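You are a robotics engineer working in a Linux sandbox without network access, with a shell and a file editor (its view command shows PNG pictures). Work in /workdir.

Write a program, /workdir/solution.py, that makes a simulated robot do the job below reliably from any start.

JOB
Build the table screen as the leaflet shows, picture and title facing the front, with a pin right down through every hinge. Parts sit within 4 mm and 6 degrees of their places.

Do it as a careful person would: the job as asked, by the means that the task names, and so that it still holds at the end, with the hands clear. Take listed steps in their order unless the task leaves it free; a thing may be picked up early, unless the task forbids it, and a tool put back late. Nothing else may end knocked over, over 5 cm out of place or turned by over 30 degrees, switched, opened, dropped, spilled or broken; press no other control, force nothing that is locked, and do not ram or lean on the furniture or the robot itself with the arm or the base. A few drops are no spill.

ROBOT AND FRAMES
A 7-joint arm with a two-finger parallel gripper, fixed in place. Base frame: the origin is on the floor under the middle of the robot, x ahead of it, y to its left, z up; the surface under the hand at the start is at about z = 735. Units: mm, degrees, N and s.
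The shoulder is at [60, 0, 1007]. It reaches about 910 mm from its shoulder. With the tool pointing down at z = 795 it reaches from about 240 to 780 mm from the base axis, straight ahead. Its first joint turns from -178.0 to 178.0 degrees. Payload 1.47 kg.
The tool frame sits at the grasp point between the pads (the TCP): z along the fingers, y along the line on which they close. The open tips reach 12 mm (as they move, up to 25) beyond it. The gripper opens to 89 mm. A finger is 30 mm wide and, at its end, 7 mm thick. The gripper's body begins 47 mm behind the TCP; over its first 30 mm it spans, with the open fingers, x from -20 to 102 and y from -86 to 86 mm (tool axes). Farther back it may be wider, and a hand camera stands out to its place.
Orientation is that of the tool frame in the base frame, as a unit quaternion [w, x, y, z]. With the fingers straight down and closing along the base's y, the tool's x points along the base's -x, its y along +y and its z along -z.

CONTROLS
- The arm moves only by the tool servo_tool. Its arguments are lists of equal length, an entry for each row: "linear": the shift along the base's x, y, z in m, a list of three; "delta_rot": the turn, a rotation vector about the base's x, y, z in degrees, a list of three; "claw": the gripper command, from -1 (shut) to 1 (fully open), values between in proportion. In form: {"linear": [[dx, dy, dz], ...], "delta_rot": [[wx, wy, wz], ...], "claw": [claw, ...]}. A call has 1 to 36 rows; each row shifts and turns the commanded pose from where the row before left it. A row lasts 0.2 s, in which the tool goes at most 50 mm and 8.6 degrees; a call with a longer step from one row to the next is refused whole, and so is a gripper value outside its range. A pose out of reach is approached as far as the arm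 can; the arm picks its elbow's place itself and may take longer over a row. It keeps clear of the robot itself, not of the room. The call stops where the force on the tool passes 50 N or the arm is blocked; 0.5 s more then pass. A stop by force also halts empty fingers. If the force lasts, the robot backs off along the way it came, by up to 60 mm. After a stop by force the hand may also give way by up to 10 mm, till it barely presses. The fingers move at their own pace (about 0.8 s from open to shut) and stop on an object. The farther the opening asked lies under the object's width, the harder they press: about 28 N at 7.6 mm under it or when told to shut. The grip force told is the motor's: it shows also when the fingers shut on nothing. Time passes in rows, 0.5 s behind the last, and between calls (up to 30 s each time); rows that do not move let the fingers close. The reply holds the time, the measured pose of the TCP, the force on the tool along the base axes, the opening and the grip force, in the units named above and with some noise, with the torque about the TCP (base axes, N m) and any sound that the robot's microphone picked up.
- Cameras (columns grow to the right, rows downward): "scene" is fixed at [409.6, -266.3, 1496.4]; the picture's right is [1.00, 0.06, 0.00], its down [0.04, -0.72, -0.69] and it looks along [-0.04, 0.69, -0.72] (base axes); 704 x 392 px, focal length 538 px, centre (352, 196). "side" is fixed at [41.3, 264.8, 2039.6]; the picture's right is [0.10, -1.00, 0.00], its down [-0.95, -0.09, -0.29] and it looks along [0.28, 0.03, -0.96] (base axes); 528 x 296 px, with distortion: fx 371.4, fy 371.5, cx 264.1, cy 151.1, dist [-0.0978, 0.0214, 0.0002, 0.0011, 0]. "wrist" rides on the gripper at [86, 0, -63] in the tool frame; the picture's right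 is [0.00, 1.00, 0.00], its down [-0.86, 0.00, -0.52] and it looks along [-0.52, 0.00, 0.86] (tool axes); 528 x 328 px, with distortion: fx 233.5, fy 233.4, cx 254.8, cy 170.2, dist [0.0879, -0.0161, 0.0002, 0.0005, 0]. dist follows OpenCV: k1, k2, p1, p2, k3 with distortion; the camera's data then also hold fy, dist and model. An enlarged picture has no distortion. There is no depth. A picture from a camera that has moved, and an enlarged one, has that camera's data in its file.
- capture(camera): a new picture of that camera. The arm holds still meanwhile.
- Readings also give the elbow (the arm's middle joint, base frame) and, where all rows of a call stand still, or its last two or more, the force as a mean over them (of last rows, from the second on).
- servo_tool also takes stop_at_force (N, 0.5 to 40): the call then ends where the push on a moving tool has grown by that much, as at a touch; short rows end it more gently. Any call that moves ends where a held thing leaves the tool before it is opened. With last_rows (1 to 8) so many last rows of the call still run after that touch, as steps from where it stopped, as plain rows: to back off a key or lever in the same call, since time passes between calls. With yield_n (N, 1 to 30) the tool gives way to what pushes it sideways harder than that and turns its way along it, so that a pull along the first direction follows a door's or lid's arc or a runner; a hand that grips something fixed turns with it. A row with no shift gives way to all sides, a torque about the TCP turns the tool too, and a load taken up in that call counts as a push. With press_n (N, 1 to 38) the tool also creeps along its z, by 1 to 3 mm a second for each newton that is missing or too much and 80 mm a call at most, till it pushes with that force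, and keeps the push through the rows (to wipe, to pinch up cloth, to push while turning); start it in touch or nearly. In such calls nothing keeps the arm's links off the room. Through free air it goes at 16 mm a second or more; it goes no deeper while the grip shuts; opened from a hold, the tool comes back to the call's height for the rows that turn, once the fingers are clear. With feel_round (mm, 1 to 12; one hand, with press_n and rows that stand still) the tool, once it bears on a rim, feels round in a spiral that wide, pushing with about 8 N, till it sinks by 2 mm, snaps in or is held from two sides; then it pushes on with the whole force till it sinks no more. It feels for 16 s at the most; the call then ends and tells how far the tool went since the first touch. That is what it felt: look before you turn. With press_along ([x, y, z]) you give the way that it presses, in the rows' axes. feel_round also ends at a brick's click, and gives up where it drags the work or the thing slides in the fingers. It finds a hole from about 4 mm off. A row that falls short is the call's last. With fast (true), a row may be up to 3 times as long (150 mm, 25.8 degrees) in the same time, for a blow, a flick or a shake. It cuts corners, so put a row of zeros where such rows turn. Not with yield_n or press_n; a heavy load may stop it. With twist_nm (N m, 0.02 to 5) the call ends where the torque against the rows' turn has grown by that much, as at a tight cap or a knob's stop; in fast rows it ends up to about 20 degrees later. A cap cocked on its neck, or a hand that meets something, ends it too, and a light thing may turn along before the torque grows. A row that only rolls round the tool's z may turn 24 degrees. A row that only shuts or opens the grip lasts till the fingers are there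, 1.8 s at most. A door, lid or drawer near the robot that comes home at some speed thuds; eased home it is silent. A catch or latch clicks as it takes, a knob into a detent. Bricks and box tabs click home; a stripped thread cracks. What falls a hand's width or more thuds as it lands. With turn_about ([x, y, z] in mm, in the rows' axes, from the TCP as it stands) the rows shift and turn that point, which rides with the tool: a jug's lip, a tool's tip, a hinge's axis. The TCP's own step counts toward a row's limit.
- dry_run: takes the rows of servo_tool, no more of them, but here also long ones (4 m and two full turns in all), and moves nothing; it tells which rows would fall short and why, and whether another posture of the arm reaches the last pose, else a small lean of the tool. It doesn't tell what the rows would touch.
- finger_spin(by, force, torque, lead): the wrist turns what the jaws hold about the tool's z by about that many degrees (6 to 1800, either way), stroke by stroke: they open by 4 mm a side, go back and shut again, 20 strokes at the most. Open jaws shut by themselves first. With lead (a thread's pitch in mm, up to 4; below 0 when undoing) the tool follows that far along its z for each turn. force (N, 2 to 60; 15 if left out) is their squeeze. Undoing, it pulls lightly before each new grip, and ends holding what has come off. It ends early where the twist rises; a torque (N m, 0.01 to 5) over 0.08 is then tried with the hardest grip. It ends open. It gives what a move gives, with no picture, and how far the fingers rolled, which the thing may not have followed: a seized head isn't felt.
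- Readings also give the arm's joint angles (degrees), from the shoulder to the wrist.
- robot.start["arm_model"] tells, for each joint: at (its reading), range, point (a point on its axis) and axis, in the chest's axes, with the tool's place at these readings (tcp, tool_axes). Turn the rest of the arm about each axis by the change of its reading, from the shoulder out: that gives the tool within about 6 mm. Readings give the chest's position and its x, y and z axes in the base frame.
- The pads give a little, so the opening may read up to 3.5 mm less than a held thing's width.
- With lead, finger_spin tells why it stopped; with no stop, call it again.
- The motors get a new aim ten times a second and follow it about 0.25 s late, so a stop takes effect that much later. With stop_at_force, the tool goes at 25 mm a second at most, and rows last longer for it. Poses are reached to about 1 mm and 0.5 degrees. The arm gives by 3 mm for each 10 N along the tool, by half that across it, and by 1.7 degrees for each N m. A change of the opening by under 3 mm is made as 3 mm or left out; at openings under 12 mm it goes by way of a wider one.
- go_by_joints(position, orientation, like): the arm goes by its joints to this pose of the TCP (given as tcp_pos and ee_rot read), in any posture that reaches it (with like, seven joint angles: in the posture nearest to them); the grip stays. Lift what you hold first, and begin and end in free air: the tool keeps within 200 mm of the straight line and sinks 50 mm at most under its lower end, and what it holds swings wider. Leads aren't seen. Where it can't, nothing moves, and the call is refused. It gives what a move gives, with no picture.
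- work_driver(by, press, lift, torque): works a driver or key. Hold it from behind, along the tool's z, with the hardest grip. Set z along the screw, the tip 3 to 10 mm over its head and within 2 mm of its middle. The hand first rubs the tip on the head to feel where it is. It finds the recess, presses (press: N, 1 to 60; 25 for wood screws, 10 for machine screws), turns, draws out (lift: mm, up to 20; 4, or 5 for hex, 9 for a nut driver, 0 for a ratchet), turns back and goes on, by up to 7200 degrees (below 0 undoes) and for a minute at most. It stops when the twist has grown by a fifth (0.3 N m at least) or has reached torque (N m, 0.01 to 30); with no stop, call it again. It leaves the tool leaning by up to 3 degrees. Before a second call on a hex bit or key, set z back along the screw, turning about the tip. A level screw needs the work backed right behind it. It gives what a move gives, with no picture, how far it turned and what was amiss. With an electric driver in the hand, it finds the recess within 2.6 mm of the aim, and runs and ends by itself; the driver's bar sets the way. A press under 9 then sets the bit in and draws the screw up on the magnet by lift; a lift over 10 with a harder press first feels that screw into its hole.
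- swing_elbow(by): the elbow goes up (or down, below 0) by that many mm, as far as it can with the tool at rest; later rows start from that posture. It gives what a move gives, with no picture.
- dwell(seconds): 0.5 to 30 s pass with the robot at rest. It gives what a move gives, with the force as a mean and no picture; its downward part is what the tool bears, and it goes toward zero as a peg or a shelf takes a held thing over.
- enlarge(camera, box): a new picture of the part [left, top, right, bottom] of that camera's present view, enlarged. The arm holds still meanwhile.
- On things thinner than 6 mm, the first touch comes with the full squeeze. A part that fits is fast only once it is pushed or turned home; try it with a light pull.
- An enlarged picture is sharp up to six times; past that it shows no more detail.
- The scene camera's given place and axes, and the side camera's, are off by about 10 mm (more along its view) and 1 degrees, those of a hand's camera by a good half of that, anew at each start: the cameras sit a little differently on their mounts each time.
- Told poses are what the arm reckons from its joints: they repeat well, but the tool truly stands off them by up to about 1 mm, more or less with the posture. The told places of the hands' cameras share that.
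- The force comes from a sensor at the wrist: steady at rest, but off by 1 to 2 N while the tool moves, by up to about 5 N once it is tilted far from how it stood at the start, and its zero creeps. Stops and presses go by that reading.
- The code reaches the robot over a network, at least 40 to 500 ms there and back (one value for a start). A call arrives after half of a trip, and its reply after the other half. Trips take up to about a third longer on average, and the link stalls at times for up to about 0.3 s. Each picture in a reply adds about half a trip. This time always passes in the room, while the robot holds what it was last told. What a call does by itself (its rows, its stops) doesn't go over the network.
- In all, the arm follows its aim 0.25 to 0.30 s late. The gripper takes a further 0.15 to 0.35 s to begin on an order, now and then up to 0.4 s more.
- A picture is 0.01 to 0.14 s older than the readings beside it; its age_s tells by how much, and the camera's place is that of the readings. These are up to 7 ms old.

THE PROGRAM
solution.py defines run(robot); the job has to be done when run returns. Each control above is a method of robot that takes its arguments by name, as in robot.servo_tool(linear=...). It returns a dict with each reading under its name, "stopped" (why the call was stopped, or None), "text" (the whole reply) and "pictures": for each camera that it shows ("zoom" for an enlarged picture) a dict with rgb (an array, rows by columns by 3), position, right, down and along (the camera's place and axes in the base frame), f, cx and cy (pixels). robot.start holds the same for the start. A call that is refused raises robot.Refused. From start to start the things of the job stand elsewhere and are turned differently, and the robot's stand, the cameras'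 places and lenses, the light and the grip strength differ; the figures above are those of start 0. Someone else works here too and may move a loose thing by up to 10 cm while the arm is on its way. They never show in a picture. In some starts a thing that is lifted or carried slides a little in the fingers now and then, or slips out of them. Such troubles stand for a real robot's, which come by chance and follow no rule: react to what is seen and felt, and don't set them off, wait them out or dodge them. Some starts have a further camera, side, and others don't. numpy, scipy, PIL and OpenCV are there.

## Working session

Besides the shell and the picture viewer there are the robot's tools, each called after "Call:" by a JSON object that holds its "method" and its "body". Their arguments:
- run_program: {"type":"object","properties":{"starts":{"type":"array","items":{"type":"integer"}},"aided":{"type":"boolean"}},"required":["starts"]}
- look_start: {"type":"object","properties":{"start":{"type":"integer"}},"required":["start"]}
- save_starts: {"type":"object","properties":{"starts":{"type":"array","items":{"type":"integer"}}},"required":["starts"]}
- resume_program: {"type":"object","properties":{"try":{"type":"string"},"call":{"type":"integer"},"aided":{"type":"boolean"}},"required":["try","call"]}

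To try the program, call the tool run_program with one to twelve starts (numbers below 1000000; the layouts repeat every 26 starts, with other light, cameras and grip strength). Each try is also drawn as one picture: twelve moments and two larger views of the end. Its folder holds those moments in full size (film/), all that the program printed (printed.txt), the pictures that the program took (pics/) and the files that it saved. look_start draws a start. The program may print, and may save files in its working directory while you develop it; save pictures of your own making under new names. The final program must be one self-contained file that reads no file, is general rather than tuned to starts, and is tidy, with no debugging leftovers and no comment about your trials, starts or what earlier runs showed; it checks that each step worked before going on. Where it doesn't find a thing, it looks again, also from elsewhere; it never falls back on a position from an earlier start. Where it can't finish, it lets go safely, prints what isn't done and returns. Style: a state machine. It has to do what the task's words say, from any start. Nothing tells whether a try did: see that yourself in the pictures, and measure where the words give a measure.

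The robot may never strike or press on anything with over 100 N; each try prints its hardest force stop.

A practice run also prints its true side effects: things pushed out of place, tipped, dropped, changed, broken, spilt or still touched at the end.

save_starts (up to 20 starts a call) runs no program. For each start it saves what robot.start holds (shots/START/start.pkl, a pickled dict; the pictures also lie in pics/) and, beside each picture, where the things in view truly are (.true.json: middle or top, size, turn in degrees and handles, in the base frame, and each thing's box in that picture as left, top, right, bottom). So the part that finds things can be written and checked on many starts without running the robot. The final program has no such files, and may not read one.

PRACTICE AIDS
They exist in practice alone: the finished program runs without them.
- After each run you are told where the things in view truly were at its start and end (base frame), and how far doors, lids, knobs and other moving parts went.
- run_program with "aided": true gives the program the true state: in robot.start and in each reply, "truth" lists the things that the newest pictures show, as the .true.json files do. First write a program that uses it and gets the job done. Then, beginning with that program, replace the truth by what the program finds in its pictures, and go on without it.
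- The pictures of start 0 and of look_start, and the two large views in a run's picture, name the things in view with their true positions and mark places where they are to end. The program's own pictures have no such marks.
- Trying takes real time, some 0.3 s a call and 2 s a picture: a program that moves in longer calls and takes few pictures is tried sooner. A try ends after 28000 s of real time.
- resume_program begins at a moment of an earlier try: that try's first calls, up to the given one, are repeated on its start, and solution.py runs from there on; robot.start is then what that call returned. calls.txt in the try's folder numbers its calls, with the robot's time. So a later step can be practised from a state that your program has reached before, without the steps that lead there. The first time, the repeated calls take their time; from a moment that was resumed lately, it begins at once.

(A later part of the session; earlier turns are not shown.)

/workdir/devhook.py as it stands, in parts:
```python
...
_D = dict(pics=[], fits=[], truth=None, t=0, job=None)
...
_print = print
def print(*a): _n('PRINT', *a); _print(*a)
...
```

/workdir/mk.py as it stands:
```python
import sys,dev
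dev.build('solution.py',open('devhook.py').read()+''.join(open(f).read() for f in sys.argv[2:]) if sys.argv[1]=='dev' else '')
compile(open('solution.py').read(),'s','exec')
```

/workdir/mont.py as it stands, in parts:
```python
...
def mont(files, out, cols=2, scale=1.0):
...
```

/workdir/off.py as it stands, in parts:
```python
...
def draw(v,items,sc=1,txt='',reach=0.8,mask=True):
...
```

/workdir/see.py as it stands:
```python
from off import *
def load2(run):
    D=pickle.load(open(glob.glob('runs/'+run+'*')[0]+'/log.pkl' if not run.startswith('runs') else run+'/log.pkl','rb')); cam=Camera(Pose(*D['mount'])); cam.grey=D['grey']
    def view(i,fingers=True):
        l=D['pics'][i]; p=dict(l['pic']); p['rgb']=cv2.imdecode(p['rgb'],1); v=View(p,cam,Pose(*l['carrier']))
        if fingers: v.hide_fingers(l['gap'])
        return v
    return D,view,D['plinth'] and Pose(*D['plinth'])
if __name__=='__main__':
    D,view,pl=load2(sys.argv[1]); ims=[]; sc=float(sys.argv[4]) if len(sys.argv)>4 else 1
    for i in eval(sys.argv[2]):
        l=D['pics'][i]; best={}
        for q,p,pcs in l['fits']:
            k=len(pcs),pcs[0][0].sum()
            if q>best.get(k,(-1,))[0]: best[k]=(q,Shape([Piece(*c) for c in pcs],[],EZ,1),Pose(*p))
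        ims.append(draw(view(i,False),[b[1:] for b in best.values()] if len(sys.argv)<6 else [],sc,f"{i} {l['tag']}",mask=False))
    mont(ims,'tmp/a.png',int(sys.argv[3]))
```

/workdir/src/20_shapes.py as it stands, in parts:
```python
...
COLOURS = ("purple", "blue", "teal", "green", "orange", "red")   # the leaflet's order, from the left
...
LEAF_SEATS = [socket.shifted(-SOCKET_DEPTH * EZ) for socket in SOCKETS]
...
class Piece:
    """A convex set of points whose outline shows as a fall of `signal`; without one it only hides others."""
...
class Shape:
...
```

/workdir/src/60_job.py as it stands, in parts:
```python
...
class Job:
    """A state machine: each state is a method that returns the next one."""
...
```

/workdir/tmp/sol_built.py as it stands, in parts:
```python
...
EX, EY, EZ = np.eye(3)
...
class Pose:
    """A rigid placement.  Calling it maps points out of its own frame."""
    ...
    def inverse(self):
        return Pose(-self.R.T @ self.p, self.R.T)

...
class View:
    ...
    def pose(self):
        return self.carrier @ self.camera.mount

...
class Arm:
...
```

Call:
{"method": "run_program", "body": {"starts": [27,28,29,30,31,32,33,36,37,38,39,41], "aided": true}}

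```text
start 27: the program ran to its end; ended at 713 s after 302 calls; force stops 0; side effects: none; picture: runs/015_start27/film.png
truly, at the start (base frame, mm): purple screen leaf middle [563.0, 130.0, 803.0], turned -45.0 degrees; blue screen leaf middle [210.0, 603.0, 803.0], turned -45.0 degrees; teal screen leaf middle [680.0, 133.0, 803.0], turned -45.0 degrees; green screen leaf middle [334.0, 607.0, 803.0], turned -45.0 degrees; orange screen leaf middle [206.0, 486.0, 803.0], turned -45.0 degrees; red screen leaf middle [677.0, 263.0, 803.0], turned -45.0 degrees; hinge pin middle [268.0, 392.0, 797.0], turned -45.0 degrees; hinge pin middle [295.0, 366.0, 797.0], turned -45.0 degrees; hinge pin middle [322.0, 339.0, 797.0], turned -45.0 degrees; hinge pin middle [349.0, 312.0, 797.0], turned -45.0 degrees; hinge pin middle [375.0, 285.0, 797.0], turned -45.0 degrees; title plate middle [461.0, 211.0, 759.0], turned -45.0 degrees
truly, at the end (base frame, mm): purple screen leaf middle [410.0, 510.0, 821.0], turned -70.0 degrees; blue screen leaf middle [444.0, 478.0, 821.0], turned -20.0 degrees; teal screen leaf middle [480.0, 443.0, 821.0], turned -70.0 degrees; green screen leaf middle [516.0, 407.0, 821.0], turned -20.0 degrees; orange screen leaf middle [552.0, 370.0, 821.0], turned -70.0 degrees; red screen leaf middle [583.0, 336.0, 821.0], turned -20.0 degrees; hinge pin middle [418.0, 488.0, 845.0], turned -44.0 degrees; hinge pin middle [562.0, 344.0, 845.0], turned -44.0 degrees; hinge pin middle [490.0, 416.0, 845.0], turned -45.0 degrees; hinge pin middle [542.0, 396.0, 845.0], turned -45.0 degrees; hinge pin middle [471.0, 469.0, 845.0], turned -45.0 degrees; title plate middle [466.0, 392.0, 777.0], turned -45.0 degrees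; slate plinth middle [489.0, 416.0, 762.0], turned -45.0 degrees; screen board middle [450.0, 377.0, 782.0], turned -45.0 degrees; screen leaflet middle [690.0, 572.0, 868.0], turned -49.0 degrees
The screen is built.

start 28: the program ran to its end; ended at 698 s after 312 calls; force stops 0; side effects: none; picture: runs/015_start28/film.png
truly, at the start (base frame, mm): purple screen leaf middle [563.0, 130.0, 803.0], turned -45.0 degrees; blue screen leaf middle [210.0, 603.0, 803.0], turned -45.0 degrees; teal screen leaf middle [680.0, 133.0, 803.0], turned -45.0 degrees; green screen leaf middle [334.0, 607.0, 803.0], turned -45.0 degrees; orange screen leaf middle [206.0, 486.0, 803.0], turned -45.0 degrees; red screen leaf middle [677.0, 263.0, 803.0], turned -45.0 degrees; hinge pin middle [268.0, 392.0, 797.0], turned -45.0 degrees; hinge pin middle [295.0, 366.0, 797.0], turned -45.0 degrees; hinge pin middle [322.0, 339.0, 797.0], turned -45.0 degrees; hinge pin middle [349.0, 312.0, 797.0], turned -45.0 degrees; hinge pin middle [375.0, 285.0, 797.0], turned -45.0 degrees; title plate middle [461.0, 211.0, 759.0], turned -45.0 degrees; screen board middle [450.0, 377.0, 782.0], turned -45.0 degrees; slate plinth middle [489.0, 416.0, 762.0], turned -45.0 degrees
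truly, at the end (base frame, mm): purple screen leaf middle [410.0, 510.0, 821.0], turned -69.0 degrees; blue screen leaf middle [444.0, 478.0, 821.0], turned -19.0 degrees; teal screen leaf middle [480.0, 443.0, 821.0], turned -71.0 degrees; green screen leaf middle [516.0, 407.0, 821.0], turned -19.0 degrees; orange screen leaf middle [552.0, 371.0, 821.0], turned -70.0 degrees; red screen leaf middle [583.0, 337.0, 821.0], turned -20.0 degrees; hinge pin middle [471.0, 469.0, 845.0], turned -44.0 degrees; hinge pin middle [562.0, 345.0, 845.0], turned -45.0 degrees; hinge pin middle [490.0, 416.0, 845.0], turned -43.0 degrees; hinge pin middle [543.0, 398.0, 845.0], turned -44.0 degrees; hinge pin middle [418.0, 487.0, 845.0], turned -45.0 degrees; title plate middle [466.0, 393.0, 777.0], turned -45.0 degrees; screen board middle [450.0, 377.0, 782.0], turned -45.0 degrees; slate plinth middle [489.0, 416.0, 762.0], turned -45.0 degrees; screen leaflet middle [645.0, 620.0, 868.0], turned -52.0 degrees
The screen is built.

start 29: the program ran to its end; ended at 724 s after 324 calls; force stops 0; side effects: none; picture: runs/015_start29/film.png
truly, at the start (base frame, mm): purple screen leaf middle [528.0, 165.0, 803.0], turned -45.0 degrees; blue screen leaf middle [175.0, 639.0, 803.0], turned -45.0 degrees; teal screen leaf middle [645.0, 168.0, 803.0], turned -45.0 degrees; green screen leaf middle [298.0, 642.0, 803.0], turned -45.0 degrees; orange screen leaf middle [171.0, 522.0, 803.0], turned -45.0 degrees; red screen leaf middle [642.0, 299.0, 803.0], turned -45.0 degrees; hinge pin middle [233.0, 428.0, 797.0], turned -45.0 degrees; hinge pin middle [260.0, 401.0, 797.0], turned -45.0 degrees; hinge pin middle [286.0, 374.0, 797.0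], turned -45.0 degrees; hinge pin middle [313.0, 347.0, 797.0], turned -45.0 degrees; hinge pin middle [340.0, 320.0, 797.0], turned -45.0 degrees; title plate middle [426.0, 246.0, 759.0], turned -45.0 degrees
truly, at the end (base frame, mm): purple screen leaf middle [374.0, 546.0, 821.0], turned -70.0 degrees; blue screen leaf middle [409.0, 514.0, 821.0], turned -19.0 degrees; teal screen leaf middle [445.0, 478.0, 821.0], turned -69.0 degrees; green screen leaf middle [480.0, 442.0, 821.0], turned -21.0 degrees; orange screen leaf middle [516.0, 406.0, 821.0], turned -70.0 degrees; red screen leaf middle [548.0, 372.0, 821.0], turned -20.0 degrees; hinge pin middle [383.0, 523.0, 845.0], turned -45.0 degrees; hinge pin middle [507.0, 432.0, 845.0], turned -45.0 degrees; hinge pin middle [526.0, 380.0, 845.0], turned -33.0 degrees; hinge pin middle [454.0, 452.0, 845.0], turned -45.0 degrees; hinge pin middle [434.0, 504.0, 845.0], turned -44.0 degrees; title plate middle [431.0, 428.0, 777.0], turned -45.0 degrees; slate plinth middle [454.0, 451.0, 762.0], turned -45.0 degrees; screen board middle [415.0, 412.0, 782.0], turned -45.0 degrees; screen leaflet middle [641.0, 633.0, 868.0], turned -44.0 degrees
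carry: stopped in row 5: the held thing left the tool; the commanded pose is now the measured one
The screen is built.

start 30: the program ran to its end; ended at 715 s after 298 calls; force stops 0; side effects: none; picture: runs/015_start30/film.png
truly, at the start (base frame, mm): purple screen leaf middle [599.0, 94.0, 803.0], turned -45.0 degrees; blue screen leaf middle [245.0, 568.0, 803.0], turned -45.0 degrees; teal screen leaf middle [716.0, 98.0, 803.0], turned -45.0 degrees; green screen leaf middle [369.0, 571.0, 803.0], turned -45.0 degrees; orange screen leaf middle [242.0, 451.0, 803.0], turned -45.0 degrees; red screen leaf middle [712.0, 228.0, 803.0], turned -45.0 degrees; hinge pin middle [303.0, 357.0, 797.0], turned -45.0 degrees; hinge pin middle [330.0, 330.0, 797.0], turned -45.0 degrees; hinge pin middle [357.0, 303.0, 797.0], turned -45.0 degrees; hinge pin middle [384.0, 276.0, 797.0], turned -45.0 degrees; hinge pin middle [411.0, 250.0, 797.0], turned -45.0 degrees; title plate middle [496.0, 175.0, 759.0], turned -45.0 degrees; screen board middle [486.0, 342.0, 782.0], turned -45.0 degrees; slate plinth middle [525.0, 380.0, 762.0], turned -45.0 degrees; screen leaflet middle [688.0, 557.0, 868.0], turned -40.0 degrees
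truly, at the end (base frame, mm): purple screen leaf middle [445.0, 474.0, 821.0], turned -70.0 degrees; blue screen leaf middle [479.0, 443.0, 821.0], turned -19.0 degrees; teal screen leaf middle [515.0, 407.0, 821.0], turned -70.0 degrees; green screen leaf middle [551.0, 371.0, 821.0], turned -20.0 degrees; orange screen leaf middle [587.0, 335.0, 821.0], turned -70.0 degrees; red screen leaf middle [619.0, 301.0, 821.0], turned -21.0 degrees; hinge pin middle [454.0, 452.0, 845.0], turned -44.0 degrees; hinge pin middle [598.0, 309.0, 845.0], turned -45.0 degrees; hinge pin middle [525.0, 381.0, 845.0], turned -45.0 degrees; hinge pin middle [577.0, 361.0, 845.0], turned -45.0 degrees; hinge pin middle [505.0, 434.0, 845.0], turned -43.0 degrees; title plate middle [502.0, 357.0, 777.0], turned -45.0 degrees; screen board middle [486.0, 342.0, 782.0], turned -45.0 degrees; slate plinth middle [525.0, 380.0, 762.0], turned -45.0 degrees; screen leaflet middle [688.0, 557.0, 868.0], turned -40.0 degrees
The screen is built.

start 31: the program ran to its end; ended at 665 s after 299 calls; force stops 0; side effects: none; picture: runs/015_start31/film.png
truly, at the start (base frame, mm): purple screen leaf middle [599.0, 165.0, 803.0], turned -45.0 degrees; blue screen leaf middle [245.0, 639.0, 803.0], turned -45.0 degrees; teal screen leaf middle [716.0, 168.0, 803.0], turned -45.0 degrees; green screen leaf middle [369.0, 642.0, 803.0], turned -45.0 degrees; orange screen leaf middle [242.0, 522.0, 803.0], turned -45.0 degrees; red screen leaf middle [712.0, 299.0, 803.0], turned -45.0 degrees; hinge pin middle [303.0, 428.0, 797.0], turned -45.0 degrees; hinge pin middle [330.0, 401.0, 797.0], turned -45.0 degrees; hinge pin middle [357.0, 374.0, 797.0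], turned -45.0 degrees; hinge pin middle [384.0, 347.0, 797.0], turned -45.0 degrees; hinge pin middle [411.0, 320.0, 797.0], turned -45.0 degrees; title plate middle [496.0, 246.0, 759.0], turned -45.0 degrees
truly, at the end (base frame, mm): purple screen leaf middle [445.0, 545.0, 821.0], turned -69.0 degrees; blue screen leaf middle [480.0, 514.0, 821.0], turned -20.0 degrees; teal screen leaf middle [515.0, 478.0, 821.0], turned -70.0 degrees; green screen leaf middle [551.0, 442.0, 821.0], turned -20.0 degrees; orange screen leaf middle [587.0, 406.0, 821.0], turned -70.0 degrees; red screen leaf middle [619.0, 372.0, 821.0], turned -20.0 degrees; hinge pin middle [454.0, 523.0, 845.0], turned -45.0 degrees; hinge pin middle [577.0, 432.0, 845.0], turned -45.0 degrees; hinge pin middle [597.0, 379.0, 845.0], turned -49.0 degrees; hinge pin middle [506.0, 504.0, 845.0], turned -51.0 degrees; hinge pin middle [525.0, 452.0, 845.0], turned -46.0 degrees; title plate middle [501.0, 428.0, 777.0], turned -45.0 degrees; screen board middle [486.0, 412.0, 782.0], turned -45.0 degrees; slate plinth middle [525.0, 451.0, 762.0], turned -45.0 degrees; screen leaflet middle [673.0, 640.0, 868.0], turned -42.0 degrees
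The screen is built.

start 32: the program ran to its end; ended at 618 s after 298 calls; force stops 0; side effects: none; picture: runs/015_start32/film.png
truly, at the start (base frame, mm): purple screen leaf middle [563.0, 59.0, 803.0], turned -45.0 degrees; blue screen leaf middle [210.0, 532.0, 803.0], turned -45.0 degrees; teal screen leaf middle [680.0, 62.0, 803.0], turned -45.0 degrees; green screen leaf middle [334.0, 536.0, 803.0], turned -45.0 degrees; orange screen leaf middle [206.0, 416.0, 803.0], turned -45.0 degrees; red screen leaf middle [677.0, 193.0, 803.0], turned -45.0 degrees; hinge pin middle [268.0, 322.0, 797.0], turned -45.0 degrees; hinge pin middle [295.0, 295.0, 797.0], turned -45.0 degrees; hinge pin middle [322.0, 268.0, 797.0], turned -45.0 degrees; hinge pin middle [349.0, 241.0, 797.0], turned -45.0 degrees; hinge pin middle [375.0, 214.0, 797.0], turned -45.0 degrees; title plate middle [461.0, 140.0, 759.0], turned -45.0 degrees; screen board middle [450.0, 306.0, 782.0], turned -45.0 degrees; slate plinth middle [489.0, 345.0, 762.0], turned -45.0 degrees
truly, at the end (base frame, mm): purple screen leaf middle [410.0, 439.0, 821.0], turned -70.0 degrees; blue screen leaf middle [444.0, 407.0, 821.0], turned -19.0 degrees; teal screen leaf middle [480.0, 372.0, 821.0], turned -70.0 degrees; green screen leaf middle [516.0, 336.0, 821.0], turned -20.0 degrees; orange screen leaf middle [552.0, 299.0, 821.0], turned -70.0 degrees; red screen leaf middle [583.0, 265.0, 821.0], turned -20.0 degrees; hinge pin middle [418.0, 416.0, 845.0], turned -45.0 degrees; hinge pin middle [542.0, 326.0, 845.0], turned -42.0 degrees; hinge pin middle [490.0, 345.0, 845.0], turned -45.0 degrees; hinge pin middle [562.0, 274.0, 845.0], turned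 -46.0 degrees; hinge pin middle [470.0, 397.0, 845.0], turned -44.0 degrees; title plate middle [466.0, 322.0, 777.0], turned -45.0 degrees; screen board middle [450.0, 306.0, 782.0], turned -45.0 degrees; slate plinth middle [489.0, 345.0, 762.0], turned -45.0 degrees; screen leaflet middle [636.0, 548.0, 868.0], turned -39.0 degrees
The screen is built.

start 33: the program ran to its end; ended at 678 s after 323 calls; force stops 0; side effects: none; picture: runs/015_start33/film.png
truly, at the start (base frame, mm): purple screen leaf middle [563.0, 130.0, 803.0], turned -45.0 degrees; blue screen leaf middle [210.0, 603.0, 803.0], turned -45.0 degrees; teal screen leaf middle [680.0, 133.0, 803.0], turned -45.0 degrees; green screen leaf middle [334.0, 607.0, 803.0], turned -45.0 degrees; orange screen leaf middle [206.0, 486.0, 803.0], turned -45.0 degrees; red screen leaf middle [677.0, 263.0, 803.0], turned -45.0 degrees; hinge pin middle [268.0, 392.0, 797.0], turned -45.0 degrees; hinge pin middle [295.0, 366.0, 797.0], turned -45.0 degrees; hinge pin middle [322.0, 339.0, 797.0], turned -45.0 degrees; hinge pin middle [349.0, 312.0, 797.0], turned -45.0 degrees; hinge pin middle [375.0, 285.0, 797.0], turned -45.0 degrees; title plate middle [461.0, 211.0, 759.0], turned -45.0 degrees; screen board middle [450.0, 377.0, 782.0], turned -45.0 degrees; slate plinth middle [489.0, 416.0, 762.0], turned -45.0 degrees; screen leaflet middle [639.0, 591.0, 868.0], turned -41.0 degrees
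truly, at the end (base frame, mm): purple screen leaf middle [410.0, 510.0, 821.0], turned -70.0 degrees; blue screen leaf middle [444.0, 478.0, 821.0], turned -19.0 degrees; teal screen leaf middle [480.0, 442.0, 821.0], turned -70.0 degrees; green screen leaf middle [516.0, 407.0, 821.0], turned -19.0 degrees; orange screen leaf middle [552.0, 371.0, 821.0], turned -70.0 degrees; red screen leaf middle [583.0, 336.0, 821.0], turned -20.0 degrees; hinge pin middle [490.0, 416.0, 845.0], turned -44.0 degrees; hinge pin middle [418.0, 487.0, 845.0], turned -45.0 degrees; hinge pin middle [543.0, 398.0, 845.0], turned -44.0 degrees; hinge pin middle [562.0, 344.0, 845.0], turned -45.0 degrees; hinge pin middle [470.0, 468.0, 845.0], turned -55.0 degrees; title plate middle [466.0, 392.0, 777.0], turned -45.0 degrees; screen board middle [450.0, 377.0, 782.0], turned -45.0 degrees; slate plinth middle [489.0, 416.0, 762.0], turned -45.0 degrees; screen leaflet middle [639.0, 591.0, 868.0], turned -41.0 degrees
The screen is built.

start 36: the program ran to its end; ended at 635 s after 299 calls; force stops 0; side effects: none; picture: runs/015_start36/film.png
truly, at the start (base frame, mm): purple screen leaf middle [528.0, 94.0, 803.0], turned -45.0 degrees; blue screen leaf middle [175.0, 568.0, 803.0], turned -45.0 degrees; teal screen leaf middle [645.0, 98.0, 803.0], turned -45.0 degrees; green screen leaf middle [298.0, 571.0, 803.0], turned -45.0 degrees; orange screen leaf middle [171.0, 451.0, 803.0], turned -45.0 degrees; red screen leaf middle [642.0, 228.0, 803.0], turned -45.0 degrees; hinge pin middle [233.0, 357.0, 797.0], turned -45.0 degrees; hinge pin middle [260.0, 330.0, 797.0], turned -45.0 degrees; hinge pin middle [286.0, 303.0, 797.0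], turned -45.0 degrees; hinge pin middle [313.0, 276.0, 797.0], turned -45.0 degrees; hinge pin middle [340.0, 250.0, 797.0], turned -45.0 degrees; title plate middle [426.0, 175.0, 759.0], turned -45.0 degrees
truly, at the end (base frame, mm): purple screen leaf middle [374.0, 475.0, 821.0], turned -70.0 degrees; blue screen leaf middle [409.0, 443.0, 821.0], turned -19.0 degrees; teal screen leaf middle [445.0, 407.0, 821.0], turned -70.0 degrees; green screen leaf middle [481.0, 371.0, 821.0], turned -19.0 degrees; orange screen leaf middle [517.0, 335.0, 821.0], turned -70.0 degrees; red screen leaf middle [548.0, 301.0, 821.0], turned -20.0 degrees; hinge pin middle [436.0, 434.0, 845.0], turned -45.0 degrees; hinge pin middle [383.0, 452.0, 845.0], turned -44.0 degrees; hinge pin middle [527.0, 309.0, 845.0], turned -44.0 degrees; hinge pin middle [507.0, 361.0, 845.0], turned -44.0 degrees; hinge pin middle [455.0, 380.0, 845.0], turned -44.0 degrees; title plate middle [430.0, 357.0, 777.0], turned -45.0 degrees; screen board middle [415.0, 342.0, 782.0], turned -45.0 degrees; slate plinth middle [454.0, 380.0, 762.0], turned -45.0 degrees; screen leaflet middle [648.0, 546.0, 868.0], turned -37.0 degrees
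The screen is built.

start 37: the program ran to its end; ended at 345 s after 166 calls; force stops 0; side effects: sc green is still touched; picture: runs/015_start37/film.png
truly, at the start (base frame, mm): purple screen leaf middle [599.0, 165.0, 803.0], turned -45.0 degrees; blue screen leaf middle [245.0, 639.0, 803.0], turned -45.0 degrees; teal screen leaf middle [716.0, 168.0, 803.0], turned -45.0 degrees; green screen leaf middle [369.0, 642.0, 803.0], turned -45.0 degrees; orange screen leaf middle [242.0, 522.0, 803.0], turned -45.0 degrees; red screen leaf middle [712.0, 299.0, 803.0], turned -45.0 degrees; hinge pin middle [303.0, 428.0, 797.0], turned -45.0 degrees; hinge pin middle [330.0, 401.0, 797.0], turned -45.0 degrees; hinge pin middle [357.0, 374.0, 797.0], turned -45.0 degrees; hinge pin middle [384.0, 347.0, 797.0], turned -45.0 degrees; hinge pin middle [411.0, 320.0, 797.0], turned -45.0 degrees; title plate middle [496.0, 246.0, 759.0], turned -45.0 degrees
truly, at the end (base frame, mm): purple screen leaf middle [443.0, 545.0, 821.0], turned -70.0 degrees; blue screen leaf middle [479.0, 515.0, 821.0], turned -19.0 degrees; teal screen leaf middle [517.0, 480.0, 821.0], turned -70.0 degrees; green screen leaf middle [533.0, 434.0, 958.0], turned -20.0 degrees; orange screen leaf middle [242.0, 522.0, 803.0], turned -45.0 degrees; red screen leaf middle [712.0, 299.0, 803.0], turned -45.0 degrees; hinge pin middle [303.0, 428.0, 797.0], turned -45.0 degrees; hinge pin middle [330.0, 401.0, 797.0], turned -45.0 degrees; hinge pin middle [357.0, 374.0, 797.0], turned -45.0 degrees; hinge pin middle [384.0, 348.0, 797.0], turned -45.0 degrees; hinge pin middle [411.0, 321.0, 797.0], turned -45.0 degrees; title plate middle [496.0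, 246.0, 759.0], turned -45.0 degrees; slate plinth middle [524.0, 452.0, 762.0], turned -45.0 degrees; screen board middle [486.0, 413.0, 782.0], turned -45.0 degrees; screen leaflet middle [719.0, 614.0, 868.0], turned -43.0 degrees
insert: the arm fell short of its aim
carry: the arm fell short of its aim
insert: the arm fell short of its aim
carry: the arm fell short of its aim
insert: the arm fell short of its aim
carry: the arm fell short of its aim
insert: the arm fell short of its aim
carry: the arm fell short of its aim
insert: the arm fell short of its aim
carry: the arm fell short of its aim
insert: the arm fell short of its aim
carry: the arm fell short of its aim
insert: the arm fell short of its aim
give_up: the arm fell short of its aim
Not done: green leaf, orange leaf, red leaf, pin 1, pin 2, pin 3, pin 4, pin 5, title plate

start 38: the program ran to its end; ended at 705 s after 315 calls; force stops 0; side effects: none; picture: runs/015_start38/film.png
truly, at the start (base frame, mm): purple screen leaf middle [563.0, 130.0, 803.0], turned -45.0 degrees; blue screen leaf middle [210.0, 603.0, 803.0], turned -45.0 degrees; teal screen leaf middle [680.0, 133.0, 803.0], turned -45.0 degrees; green screen leaf middle [334.0, 607.0, 803.0], turned -45.0 degrees; orange screen leaf middle [206.0, 486.0, 803.0], turned -45.0 degrees; red screen leaf middle [677.0, 263.0, 803.0], turned -45.0 degrees; hinge pin middle [268.0, 392.0, 797.0], turned -45.0 degrees; hinge pin middle [295.0, 366.0, 797.0], turned -45.0 degrees; hinge pin middle [322.0, 339.0, 797.0], turned -45.0 degrees; hinge pin middle [349.0, 312.0, 797.0], turned -45.0 degrees; hinge pin middle [375.0, 285.0, 797.0], turned -45.0 degrees; title plate middle [461.0, 211.0, 759.0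], turned -45.0 degrees; screen board middle [450.0, 377.0, 782.0], turned -45.0 degrees; slate plinth middle [489.0, 416.0, 762.0], turned -45.0 degrees
truly, at the end (base frame, mm): purple screen leaf middle [410.0, 510.0, 821.0], turned -70.0 degrees; blue screen leaf middle [444.0, 478.0, 821.0], turned -19.0 degrees; teal screen leaf middle [480.0, 442.0, 821.0], turned -70.0 degrees; green screen leaf middle [516.0, 406.0, 821.0], turned -19.0 degrees; orange screen leaf middle [552.0, 371.0, 821.0], turned -70.0 degrees; red screen leaf middle [583.0, 336.0, 821.0], turned -21.0 degrees; hinge pin middle [418.0, 487.0, 845.0], turned -36.0 degrees; hinge pin middle [562.0, 345.0, 845.0], turned -44.0 degrees; hinge pin middle [542.0, 397.0, 845.0], turned -44.0 degrees; hinge pin middle [490.0, 415.0, 845.0], turned -45.0 degrees; hinge pin middle [471.0, 469.0, 845.0], turned -45.0 degrees; title plate middle [466.0, 393.0, 777.0], turned -45.0 degrees; screen board middle [450.0, 377.0, 782.0], turned -45.0 degrees; slate plinth middle [489.0, 416.0, 762.0], turned -45.0 degrees; screen leaflet middle [637.0, 626.0, 868.0], turned -39.0 degrees
The screen is built.

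start 39: the program ran to its end; ended at 650 s after 300 calls; force stops 0; side effects: none; picture: runs/015_start39/film.png
truly, at the start (base frame, mm): purple screen leaf middle [493.0, 130.0, 803.0], turned -45.0 degrees; blue screen leaf middle [139.0, 603.0, 803.0], turned -45.0 degrees; teal screen leaf middle [610.0, 133.0, 803.0], turned -45.0 degrees; green screen leaf middle [263.0, 607.0, 803.0], turned -45.0 degrees; orange screen leaf middle [136.0, 486.0, 803.0], turned -45.0 degrees; red screen leaf middle [606.0, 263.0, 803.0], turned -45.0 degrees; hinge pin middle [197.0, 392.0, 797.0], turned -45.0 degrees; hinge pin middle [224.0, 366.0, 797.0], turned -45.0 degrees; hinge pin middle [251.0, 339.0, 797.0], turned -45.0 degrees; hinge pin middle [278.0, 312.0, 797.0], turned -45.0 degrees; hinge pin middle [305.0, 285.0, 797.0], turned -45.0 degrees; title plate middle [390.0, 211.0, 759.0], turned -45.0 degrees
truly, at the end (base frame, mm): purple screen leaf middle [339.0, 510.0, 821.0], turned -70.0 degrees; blue screen leaf middle [374.0, 478.0, 821.0], turned -19.0 degrees; teal screen leaf middle [409.0, 443.0, 821.0], turned -70.0 degrees; green screen leaf middle [445.0, 406.0, 821.0], turned -20.0 degrees; orange screen leaf middle [481.0, 371.0, 821.0], turned -70.0 degrees; red screen leaf middle [513.0, 336.0, 821.0], turned -20.0 degrees; hinge pin middle [347.0, 487.0, 845.0], turned -44.0 degrees; hinge pin middle [471.0, 397.0, 845.0], turned -45.0 degrees; hinge pin middle [491.0, 344.0, 845.0], turned -49.0 degrees; hinge pin middle [419.0, 416.0, 845.0], turned -46.0 degrees; hinge pin middle [400.0, 469.0, 845.0], turned -43.0 degrees; title plate middle [395.0, 392.0, 777.0], turned -45.0 degrees; slate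 plinth middle [419.0, 416.0, 762.0], turned -45.0 degrees; screen board middle [380.0, 377.0, 782.0], turned -45.0 degrees; screen leaflet middle [573.0, 628.0, 868.0], turned -51.0 degrees
The screen is built.

start 41: the program ran to its end; ended at 650 s after 301 calls; force stops 0; side effects: none; picture: runs/015_start41/film.png
truly, at the start (base frame, mm): purple screen leaf middle [599.0, 165.0, 803.0], turned -45.0 degrees; blue screen leaf middle [245.0, 639.0, 803.0], turned -45.0 degrees; teal screen leaf middle [716.0, 168.0, 803.0], turned -45.0 degrees; green screen leaf middle [369.0, 642.0, 803.0], turned -45.0 degrees; orange screen leaf middle [242.0, 522.0, 803.0], turned -45.0 degrees; red screen leaf middle [712.0, 299.0, 803.0], turned -45.0 degrees; hinge pin middle [303.0, 428.0, 797.0], turned -45.0 degrees; hinge pin middle [330.0, 401.0, 797.0], turned -45.0 degrees; hinge pin middle [357.0, 374.0, 797.0], turned -45.0 degrees; hinge pin middle [384.0, 347.0, 797.0], turned -45.0 degrees; hinge pin middle [411.0, 320.0, 797.0], turned -45.0 degrees; title plate middle [496.0, 246.0, 759.0], turned -45.0 degrees; screen board middle [486.0, 412.0, 782.0], turned -45.0 degrees; slate plinth middle [525.0, 451.0, 762.0], turned -45.0 degrees
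truly, at the end (base frame, mm): purple screen leaf middle [445.0, 545.0, 821.0], turned -70.0 degrees; blue screen leaf middle [480.0, 514.0, 821.0], turned -19.0 degrees; teal screen leaf middle [515.0, 478.0, 821.0], turned -70.0 degrees; green screen leaf middle [551.0, 442.0, 821.0], turned -19.0 degrees; orange screen leaf middle [587.0, 406.0, 821.0], turned -70.0 degrees; red screen leaf middle [619.0, 371.0, 821.0], turned -20.0 degrees; hinge pin middle [506.0, 504.0, 845.0], turned -39.0 degrees; hinge pin middle [577.0, 433.0, 845.0], turned -41.0 degrees; hinge pin middle [597.0, 379.0, 845.0], turned -47.0 degrees; hinge pin middle [525.0, 451.0, 845.0], turned -44.0 degrees; hinge pin middle [454.0, 523.0, 845.0], turned -48.0 degrees; title plate middle [501.0, 428.0, 777.0], turned -45.0 degrees; screen board middle [486.0, 412.0, 782.0], turned -45.0 degrees; slate plinth middle [525.0, 451.0, 762.0], turned -45.0 degrees; screen leaflet middle [707.0, 639.0, 868.0], turned -42.0 degrees
The screen is built.
```

```bash
cd /workdir && python3 summ.py 015 -s | grep -v "UNTWIST" | cut -c1-190 | awk '/start37/{c=0;f=1} /start38/{f=0} {if(f&&c++>9)next; print}'
```

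```text
== runs/015_start27
 354.9 measure #31 slid [ 1. -0. 2.2 0. 0.8 -0.1] seat [ 0.5 -0. -0. ] TRUE [-2.4 0.3 -2.1] tilt 0
 364.0 touch at [1.8 0.3 2.6]
 570.0 examine pin 5 #51 [c0.61,0.60,0.48,0.45,0.44,0.43,0.39,0.37 s0.00 0.09] [ -0. -60. 52.] None 
 648.5 survey #58
 660.4 examine title plate #59 [c0.88,0.79,0.65,0.49,0.46,0.45,0.45,0.43 s0.07 0.00 s0.04 0.00] [328. 100. -30.] None 
 692.8 measure #61 slid [ 0.1 0.1 0.2 2.1 -0.3 0. ] seat [0. 0. 0.] TRUE [-0.1 0.2 -0.6] tilt 1
== runs/015_start28
 151.7 measure #19 slid [ 1.9 0.2 4.3 0.1 1. -0.1] seat [ 0.4 -0. -0. ] TRUE [-3.1 0.2 -3.6] tilt 0
 160.3 touch at [1.4 0.5 4. ]
 164.7 measure #20 slid [ 1. 0. 0.3 0. 0.3 -0.1] seat [ 0. -0. -0.] TRUE [-1.2 -0.4 0.2] tilt 1
 258.6 measure #26 slid [ 1.3 0.2 3.2 0.1 0.8 -0.1] seat [ 0.6 0.1 -0. ] TRUE [-2. 0.2 -2.5] tilt 0
 267.2 touch at [1.3 0. 3.2]
 370.2 seen purple leaf #34 5.3 [ 0.2 -0.4 0.8 4.5 0.2 0.1] TRUE [-0.6 0.6 -0.6] tilt 4
 383.5 STRAIGHTENED purple leaf
 646.8 survey #59
 678.9 measure #61 slid [ 0.1 -0.9 -0. 2.4 -0.4 0.3] seat [0. 0. 0.] TRUE [-0.1 -0.2 0.5] tilt 0
== runs/015_start29
 232.7 TEXT ['stopped in row 5: the held thing left the tool; the commanded pose is now the measured one'] [64.9, 45.4, 9.2, 55.1, -6.7, 79.8, 117.5]
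 232.7 PRINT carry: stopped in row 5: the held thing left the tool; the commanded pose is now the measured one
 268.8 survey #28
 658.5 survey #62
 670.1 examine title plate #63 [c0.87,0.78,0.69,0.48,0.46,0.45,0.44,0.44 s0.00 0.03 s0.00 0.02] [340. 100. -30.] None 
 701.4 measure #65 slid [-0.2 -0.1 -0.4 2.6 -0.2 0.1] seat [0. 0. 0.] TRUE [ 0.3 0.3 -0.4] tilt 0
== runs/015_start30
 650.9 survey #57
 663.2 examine title plate #58 [c0.84,0.81,0.66,0.49,0.49,0.45,0.45,0.43 s0.00 0.00 s0.00 0.00] [332. 100. -30.] None 
 695.9 measure #60 slid [-0.1 0.7 0.3 2.8 -0.2 0.1] seat [0. 0. 0.] TRUE [-0.4 0.2 0.3] tilt 0
== runs/015_start31
 603.4 survey #57
 615.8 examine title plate #58 [c0.85,0.82,0.72,0.45,0.45,0.43,0.43,0.41 s0.00 0.00 s0.00 0.00] [332. 100. -30.] None 
 647.1 measure #60 slid [-0.5 -0.3 0.1 2.6 -0. -0.1] seat [0. 0. 0.] TRUE [ 0. -0.7 -0.3] tilt 0
== runs/015_start32
 562.3 survey #57
 573.4 examine title plate #58 [c0.87,0.83,0.64,0.53,0.46,0.45,0.44,0.43 s0.10 0.00 s0.00 0.02] [328. 100. -30.] None 
 602.7 measure #60 slid [-0.2 0.4 -0.1 2.3 0. -0.1] seat [0. 0. 0.] TRUE [ 1. 0.8 -0.2] tilt 0
== runs/015_start33
 99.0 measure #16 slid [ 0.6 -0.5 -12.3 0.1 0.5 0. ] seat [ 0.2 -0.1 -0. ] TRUE [-0.5 1.2 -0.1] tilt 0
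 231.0 touch at [ 7.7 9.7 49.9]
 232.9 touch at [ 7.8 9.1 48.4]
 234.6 touch at [ 7. 8.9 48.3]
 236.5 touch at [ 7.4 9.8 48.4]
 241.5 measure #26 slid [-13.7 -0.5 -5.5 0.1 6.7 -0.2] seat [ 0.1 -0.6 0. ] TRUE [2.3 1. 8.5] tilt 10
 326.9 measure #32 slid [ 1.5 -0.3 -23.1 0. -0.6 -0.1] seat [-0.4 -0.5 0. ] TRUE [-1.2 0.6 -2.8] tilt 1
 333.9 touch at [0.3 0.1 3.6]
 338.1 measure #33 slid [ 1.8 -0.4 -25.7 -0. -1. -0.1] seat [-0.1 -0.2 -0. ] TRUE [-0.2 0.3 -0.7] tilt 0
 401.0 seen teal leaf #40 5.2 [ 0.8 -0.2 0.5 4.3 1. -0.3] TRUE [ 0.3 0.1 -0.1] tilt 5
 413.4 STRAIGHTENED teal leaf
 505.9 examine pin 4 #50 [c0.51,0.51,0.50,0.50,0.45,0.44,0.42,0.40 s0.00 0.00] [ 0. -60. 52.] None 
 549.5 examine pin 5 #55 [c0.50,0.50,0.45,0.44,0.42,0.40,0.38,0.35 s0.03 0.24] [-112. -56. 52.] None 
 620.2 survey #62
 631.2 examine title plate #63 [c0.79,0.76,0.61,0.49,0.44,0.43,0.43,0.43 s0.03 0.00 s0.00 0.00] [328. 100. -30.] None 
== runs/015_start36
 186.6 measure #22 slid [ 0.8 -0. -15.3 0. 0.4 -0.1] seat [ 0.3 0.1 -0. ] TRUE [-2. 0.6 -1.1] tilt 0
 271.7 measure #28 slid [ 0.3 -0.2 -6.3 -0. 0.3 0. ] seat [-0.1 0.1 0. ] TRUE [-0.6 -0. -0.4] tilt 0
 572.8 survey #57
 583.7 examine title plate #58 [c0.81,0.75,0.66,0.43,0.43,0.42,0.42,0.40 s0.28 0.18 s0.05 0.04] [332. 100. -30.] None 
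 613.9 measure #60 slid [-0.1 0.5 0.2 2.2 -0.2 -0. ] seat [0. 0. 0.] TRUE [0.1 0.2 0.6] tilt 0
== runs/015_start37
 228.4 touch at [ 5.1 8. 49.6]
 230.3 touch at [ 5.3 6.7 48.9]
 231.9 touch at [ 5.3 6.7 48.9]
 233.8 touch at [ 5.5 6.8 48.8]
 236.6 PRINT insert: the arm fell short of its aim
 238.8 PRINT carry: the arm fell short of its aim
 246.0 touch at [ 4.7 4.8 54.1]
 247.8 touch at [ 4.7 4.3 55.9]
 249.4 touch at [ 4.7 3.9 55.8]
== runs/015_start38
 243.2 measure #25 slid [ 1.5 -0.1 2.7 0. 0.4 0. ] seat [ 0. 0.3 -0. ] TRUE [-1. -0.2 -2. ] tilt 0
 251.7 touch at [1.2 0.6 3.6]
 256.2 measure #26 slid [ 1.7 -0.1 3.1 0.1 0.4 0.2] seat [-0.3 0.2 0. ] TRUE [-1.8 0.2 -2.2] tilt 0
 264.6 touch at [0.9 0.5 3.8]
 269.1 measure #27 slid [ 1. -0.3 -0.9 -0.1 -0.5 0.1] seat [-0.3 0.2 0. ] TRUE [-0.1 0. 1.2] tilt 1
 316.9 measure #30 slid [ 0.9 -0.3 -7.7 -0.3 1.1 0. ] seat [-0. 0.2 0. ] TRUE [-1.9 0.1 -3.2] tilt 0
 324.7 touch at [0.5 0.6 4.4]
 329.1 measure #31 slid [-0.1 -0.6 -9.5 -0.5 1.3 0.1] seat [-0.1 0.2 0. ] TRUE [-0.7 -0.3 -1.8] tilt 1
 337.6 touch at [0.1 0.3 2.7]
 653.9 survey #60
 686.1 measure #62 slid [-0.1 -0.1 0.7 2.2 0. 0.3] seat [0. 0. 0.] TRUE [0.6 0.7 0.3] tilt 0
== runs/015_start39
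 102.3 measure #16 slid [ 0.7 -0.5 -2.1 -0.1 -0.7 0. ] seat [ 0.7 -0.5 -0. ] TRUE [-1. 0.2 2.5] tilt 0
 235.4 measure #25 slid [ 2.4 -0.5 -1.3 0. -1.8 -0. ] seat [ 0.1 -0.3 -0. ] TRUE [-1.9 1.4 0.9] tilt 0
 587.0 survey #57
 598.7 examine title plate #58 [c0.86,0.81,0.68,0.43,0.43,0.42,0.40,0.38 s0.34 0.19 s0.08 0.04] [332. 100. -30.] None 
 629.1 measure #60 slid [-0.6 -0.4 -1. 2.5 -0. 0.2] seat [0. 0. 0.] TRUE [ 0.3 -0.9 -0.8] tilt 0
== runs/015_start41
 591.4 survey #57
 602.6 examine title plate #58 [c0.84,0.78,0.65,0.46,0.45,0.44,0.44,0.44 s0.00 0.00 s0.00 0.00] [332. 100. -30.] None 
 632.9 measure #60 slid [-0. 0.6 0.5 2.6 -0.2 -0. ] seat [0. 0. 0.] TRUE [ 0.1 -0.2 0.3] tilt 1
yaw 12 [-45.01] sd [0.03]
exam leaf 71 [0.  0.3 0.3] sd [0.59 0.44 0.44]
slid leaf 70 [ 0.2 -0.1 -0.6  0.   0.1  0.   0.1  0.   0. ] sd [0.74 0.3  0.52 0.15 0.3  0.15 0.3  0.3  0.  ]
held leaf 70 [-0.65  0.1   0.8 ] sd [0.81 0.44 0.89]
slid leafR 12 [0.6  0.05 0.2  0.15 0.3  0.   0.15 0.15 0.  ] sd [0.74 0.22 1.18 0.07 0.37 0.15 0.37 0.3  0.  ]
held leafR 12 [-0.65  0.25 -0.1 ] sd [0.59 0.52 1.26]
touch leaf 50 [ 5.4   4.55 42.  ] sd [ 3.48  3.26 10.21]
exam pin 55 [0.5 0.1 0.4] sd [0.44 0.44 0.44]
slid pin 55 [ 0.  -0.2 -0.7  0.   0.   0.   0.3  0.1  0.1] sd [0.44 0.3  0.44 0.15 0.15 0.15 0.44 0.44 0.59]
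held pin 55 [0.4 0.  0.8] sd [0.74 0.59 0.44]
exam title 11 [ 0.4 -0.1  0. ] sd [0.3  0.3  0.44]
slid title 11 [-0.1  0.1  0.1  2.4 -0.2  0.   0.   0.   0. ] sd [0.15 0.59 0.3  0.3  0.3  0.15 0.   0.   0.  ]
held title 11 [0.1 0.2 0.3] sd [0.3  0.59 0.44]
touch title 5 [-0.1  0.5  1.4] sd [0.3  0.15 0.44]
touch pin 4 [ 0.05  0.35 -0.9 ] sd [0.3  0.3  0.37]
```

```bash
cd /workdir && python3 - <<'E'
from see import *
ims=[]
for r,i in (('015_start28',19),('015_start28',26),('015_start38',25),('015_start38',30),('015_start33',26),('015_start37',25)):
    D,view,pl=load2(r); l=D['pics'][i]; F=[f for f in l['fits'] if len(f[2])<6]; q,p,pcs=max(F,key=lambda f:round(f[0],1))
    c=Pose(*l['carrier']); col=l['tag'].split()[1]; t=[t for t in l['truth'] if col in t['name']][0]
    print(r,i,l['tag'],'tool tilt',round(180-c.tilt),'true centre in tool',c.inverse()(t['centre']),t['tilt'],['%.2f'%f[0] for f in F])
    ims.append(draw(view(i,False),[(Shape([Piece(*c) for c in pcs],[],EZ,1),Pose(*p))],1,f'{r} {i} {col}',mask=False))
mont(ims,'tmp/a.png',3)
E
awk '$1>200 && $1<260' runs/015_start37/notes.txt | cut -c1-200 | head -14
```

```text
015_start28 19 measure blue leaf tool tilt 0 true centre in tool [-0.2 -0.1 47.3] 0 ['0.80', '0.80', '0.81', '0.80', '0.38', '0.36', '0.32', '0.34']
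015_start28 26 measure green leaf tool tilt 0 true centre in tool [ 0.  -0.2 47.3] 0 ['0.80', '0.80', '0.81', '0.84', '0.38', '0.37', '0.42', '0.15']
015_start38 25 measure green leaf tool tilt 0 true centre in tool [ 0.9  0.4 47.3] 0 ['0.75', '0.80', '0.80', '0.80', '0.38', '0.31', '0.31', '0.19']
015_start38 30 measure orange leaf tool tilt 0 true centre in tool [ 0.2  0.  58.9] 0 ['0.33', '0.45', '0.83', '0.81', '0.81', '0.80', '0.81', '0.84']
015_start33 26 measure green leaf tool tilt 0 true centre in tool [-3.7 -0.3 45.7] 10 ['0.45', '0.55', '0.32', '0.37', '0.18', '0.28', '0.26', '0.20']
015_start37 25 measure green leaf tool tilt 10 true centre in tool [ 7.3 -0.2 48. ] 1 ['0.79', '0.79', '0.75', '0.17', '0.17', '0.12', '0.12', '0.12']
 202.6    seen teal leaf #23 [0.84 0.27 0.40] 0.7 [ 0.5 -0.8  0.1 -0.2 -0.2  0.1] TRUE [-0.2  0.1 -0. ] tilt 0
 206.7 examine green leaf #24 [c1.26,0.42,0.10,0.10 s0.91 0.93 s0.55 0.45] [-244.   24.  -30.] [-244.8   24.7  -29.9   -0.1    0.    -0.1] TRUE [-0.6  0.1 -0.1] tilt 0
 228.4    touch at [ 5.1  8.  49.6]
 228.4    measure #25 [0.79 0.79 0.75 0.17 0.17 0.12 0.12 0.12 1.00] slid [-0.6 -0.1 -0.6  0.   0.3 -0.1] seat [ 0.1 -0.6 -0. ] TRUE [-0.8 -0.1  0.1] tilt 1
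 230.3    touch at [ 5.3  6.7 48.9]
 231.9    touch at [ 5.3  6.7 48.9]
 233.8    touch at [ 5.5  6.8 48.8]
 236.6 PRINT insert: the arm fell short of its aim
 238.8 PRINT carry: the arm fell short of its aim
 246.0    touch at [ 4.7  4.8 54.1]
 246.0    measure #26 [0.56 0.59 0.33 0.31 0.31 0.06 0.15 0.17 1.00] slid [-0.7 -0.6  1.2 -0.4 -0.3 -0.2] seat [-0. -0. -0.] TRUE [-4.   0.3  2.3] tilt 11
 247.8    touch at [ 4.7  4.3 55.9]
 249.4    touch at [ 4.7  3.9 55.8]
 251.4    touch at [ 4.6  4.2 55.6]
```

View /workdir/tmp/a.png

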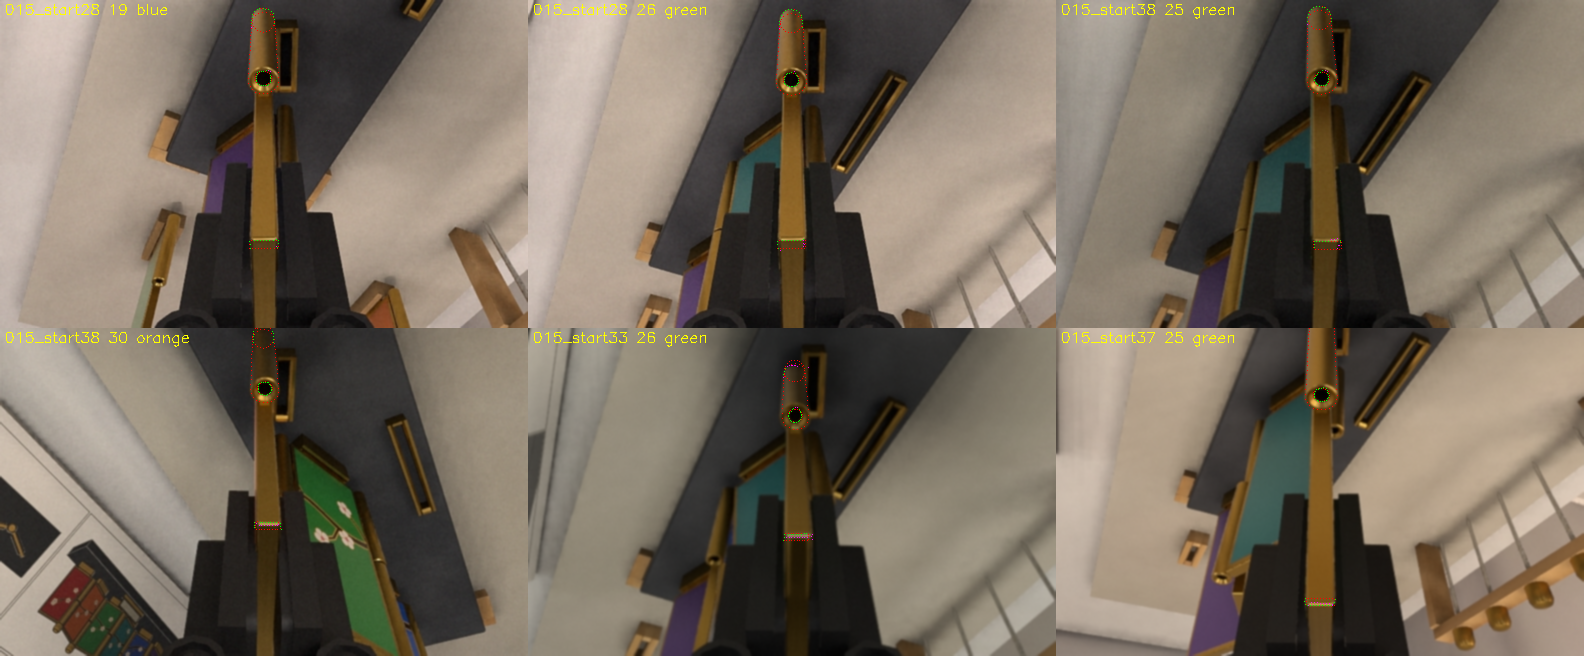

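```bash
cd /workdir && python3 - <<'E'
from see import *
for r in ('015_start33','015_start37','015_start28'):
    D,view,pl=load2(r)
    for i in range(16,30):
        l=D['pics'][i]
        out=[]
        for k,c in enumerate(COLOURS[:4]):
            for t in l['truth']:
                if t['name'].startswith(c) and t['centre'][2]>815 and t['centre'][2]<823: out.append('%s y%.1f t%d'%(c,(pl@LEAF_SEATS[k]).inverse()(t['centre'])[1],t['tilt']))
        print(r[-2:],i,'%.0f'%l['t'],l['tag'][:20],out)
E
```

```text
33 16 99 measure purple leaf []
33 17 114 seen_in_seat purple  ['purple y0.9 t0']
33 18 118 examine blue leaf ['purple y0.9 t0']
33 19 141 measure blue leaf ['purple y0.9 t0']
33 20 158 seen_in_seat blue le ['purple y0.9 t0', 'blue y-0.1 t0']
33 21 164 examine teal leaf ['purple y0.9 t0', 'blue y-0.1 t0']
33 22 187 measure teal leaf ['purple y0.9 t0', 'blue y-0.1 t0']
33 23 204 seen_in_seat teal le ['purple y0.9 t0', 'blue y-0.1 t0', 'teal y0.8 t0']
33 24 208 examine green leaf ['purple y0.9 t0', 'blue y-0.1 t0', 'teal y0.8 t0']
33 25 231 measure green leaf ['purple y0.9 t0', 'blue y-0.1 t0', 'teal y4.0 t4']
33 26 242 measure green leaf ['purple y0.9 t0', 'blue y0.9 t1', 'teal y-4.3 t5']
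33 27 258 seen_in_seat green l ['purple y0.9 t0', 'blue y0.9 t1', 'teal y-4.3 t5', 'green y-0.6 t0']
33 28 263 examine orange leaf ['purple y0.9 t0', 'blue y0.9 t1', 'teal y-4.3 t5', 'green y-0.6 t0']
33 29 286 measure orange leaf ['purple y0.9 t0', 'blue y0.9 t1', 'teal y-4.3 t5', 'green y-0.6 t0']
37 16 99 measure purple leaf []
37 17 116 seen_in_seat purple  ['purple y-0.2 t0']
37 18 120 examine blue leaf ['purple y-0.2 t0']
37 19 142 measure blue leaf ['purple y-0.2 t0']
37 20 158 seen_in_seat blue le ['purple y-0.2 t0', 'blue y0.6 t0']
37 21 163 examine teal leaf ['purple y-0.2 t0', 'blue y0.6 t0']
37 22 186 measure teal leaf ['purple y-0.2 t0', 'blue y0.6 t0']
37 23 203 seen_in_seat teal le ['purple y-0.2 t0', 'blue y0.6 t0', 'teal y-0.5 t0']
37 24 207 examine green leaf ['purple y-0.2 t0', 'blue y0.6 t0', 'teal y-0.5 t0']
37 25 228 measure green leaf ['purple y-0.2 t0', 'blue y0.6 t0', 'teal y3.9 t4']
37 26 246 measure green leaf ['purple y-0.2 t0', 'blue y0.6 t0', 'teal y4.3 t5']
37 27 264 measure green leaf ['purple y-0.2 t0', 'blue y0.6 t0', 'teal y4.3 t6']
37 28 282 measure green leaf ['purple y-2.0 t2', 'blue y0.6 t0', 'teal y4.3 t6']
37 29 300 measure green leaf ['purple y-2.0 t2', 'blue y0.6 t0', 'teal y4.6 t6']
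28 16 107 measure purple leaf []
28 17 124 seen_in_seat purple  ['purple y0.0 t0']
28 18 128 examine blue leaf ['purple y0.0 t0']
28 19 152 measure blue leaf ['purple y0.0 t0']
28 20 165 measure blue leaf ['purple y-4.1 t4']
28 21 182 seen_in_seat blue le ['purple y-4.1 t4', 'blue y-0.6 t0']
28 22 188 examine teal leaf ['purple y-4.1 t4', 'blue y-0.6 t0']
28 23 213 measure teal leaf ['purple y-4.1 t4', 'blue y-0.6 t0']
28 24 230 seen_in_seat teal le ['purple y-4.1 t4', 'blue y-0.6 t0', 'teal y0.0 t0']
28 25 235 examine green leaf ['purple y-4.1 t4', 'blue y-0.6 t0', 'teal y0.0 t0']
28 26 259 measure green leaf ['purple y-4.1 t4', 'blue y-0.6 t0', 'teal y0.0 t0']
28 27 276 seen_in_seat green l ['purple y-4.1 t4', 'blue y-0.6 t0', 'teal y0.0 t0', 'green y-0.7 t0']
28 28 281 examine orange leaf ['purple y-4.1 t4', 'blue y-0.6 t0', 'teal y0.0 t0', 'green y-0.7 t0']
28 29 306 measure orange leaf ['purple y-4.1 t4', 'blue y-0.6 t0', 'teal y0.0 t0', 'green y-0.7 t0']
```

```bash
cd /workdir && cat > x_teal.py <<'E'

_rows0 = Arm.rows
def _rows(self, shifts, turns, **o):
    j = _D['job']
    if not (j.part and j.part.name.startswith('green')): return _rows0(self, shifts, turns, **o)
    n = 6 if j.part.grip else 36
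    for k in range(0, len(shifts), n):
        r = _rows0(self, shifts[k:k + n], turns[k:k + n], **o)
        T = self.robot.capture(camera='scene')['truth'] + self.robot.capture(camera='wrist')['truth']
        t = {t['name'].split()[0]: t for t in T}
        _print('%.0f' % _D['t'], j.plinth.inverse()(self.pose.p), [(c, j.plinth.inverse()(t[c]['centre']), t[c]['tilt']) for c in ('teal', 'green') if c in t], r)
        if r: break
    return r
Arm.rows = _rows
Job.insert = lambda j: None
_ins = Job.carry
def _carry(j):
    r = _ins(j)
    return _insert0.__get__(j) if not j.part.name.startswith('green') else None
Job.carry = _carry
E
sed -i 's/^Job.insert = lambda j: None/_insert0 = Job.insert/' x_teal.py; python3 mk.py dev x_teal.py
```

```text
(no output)
```

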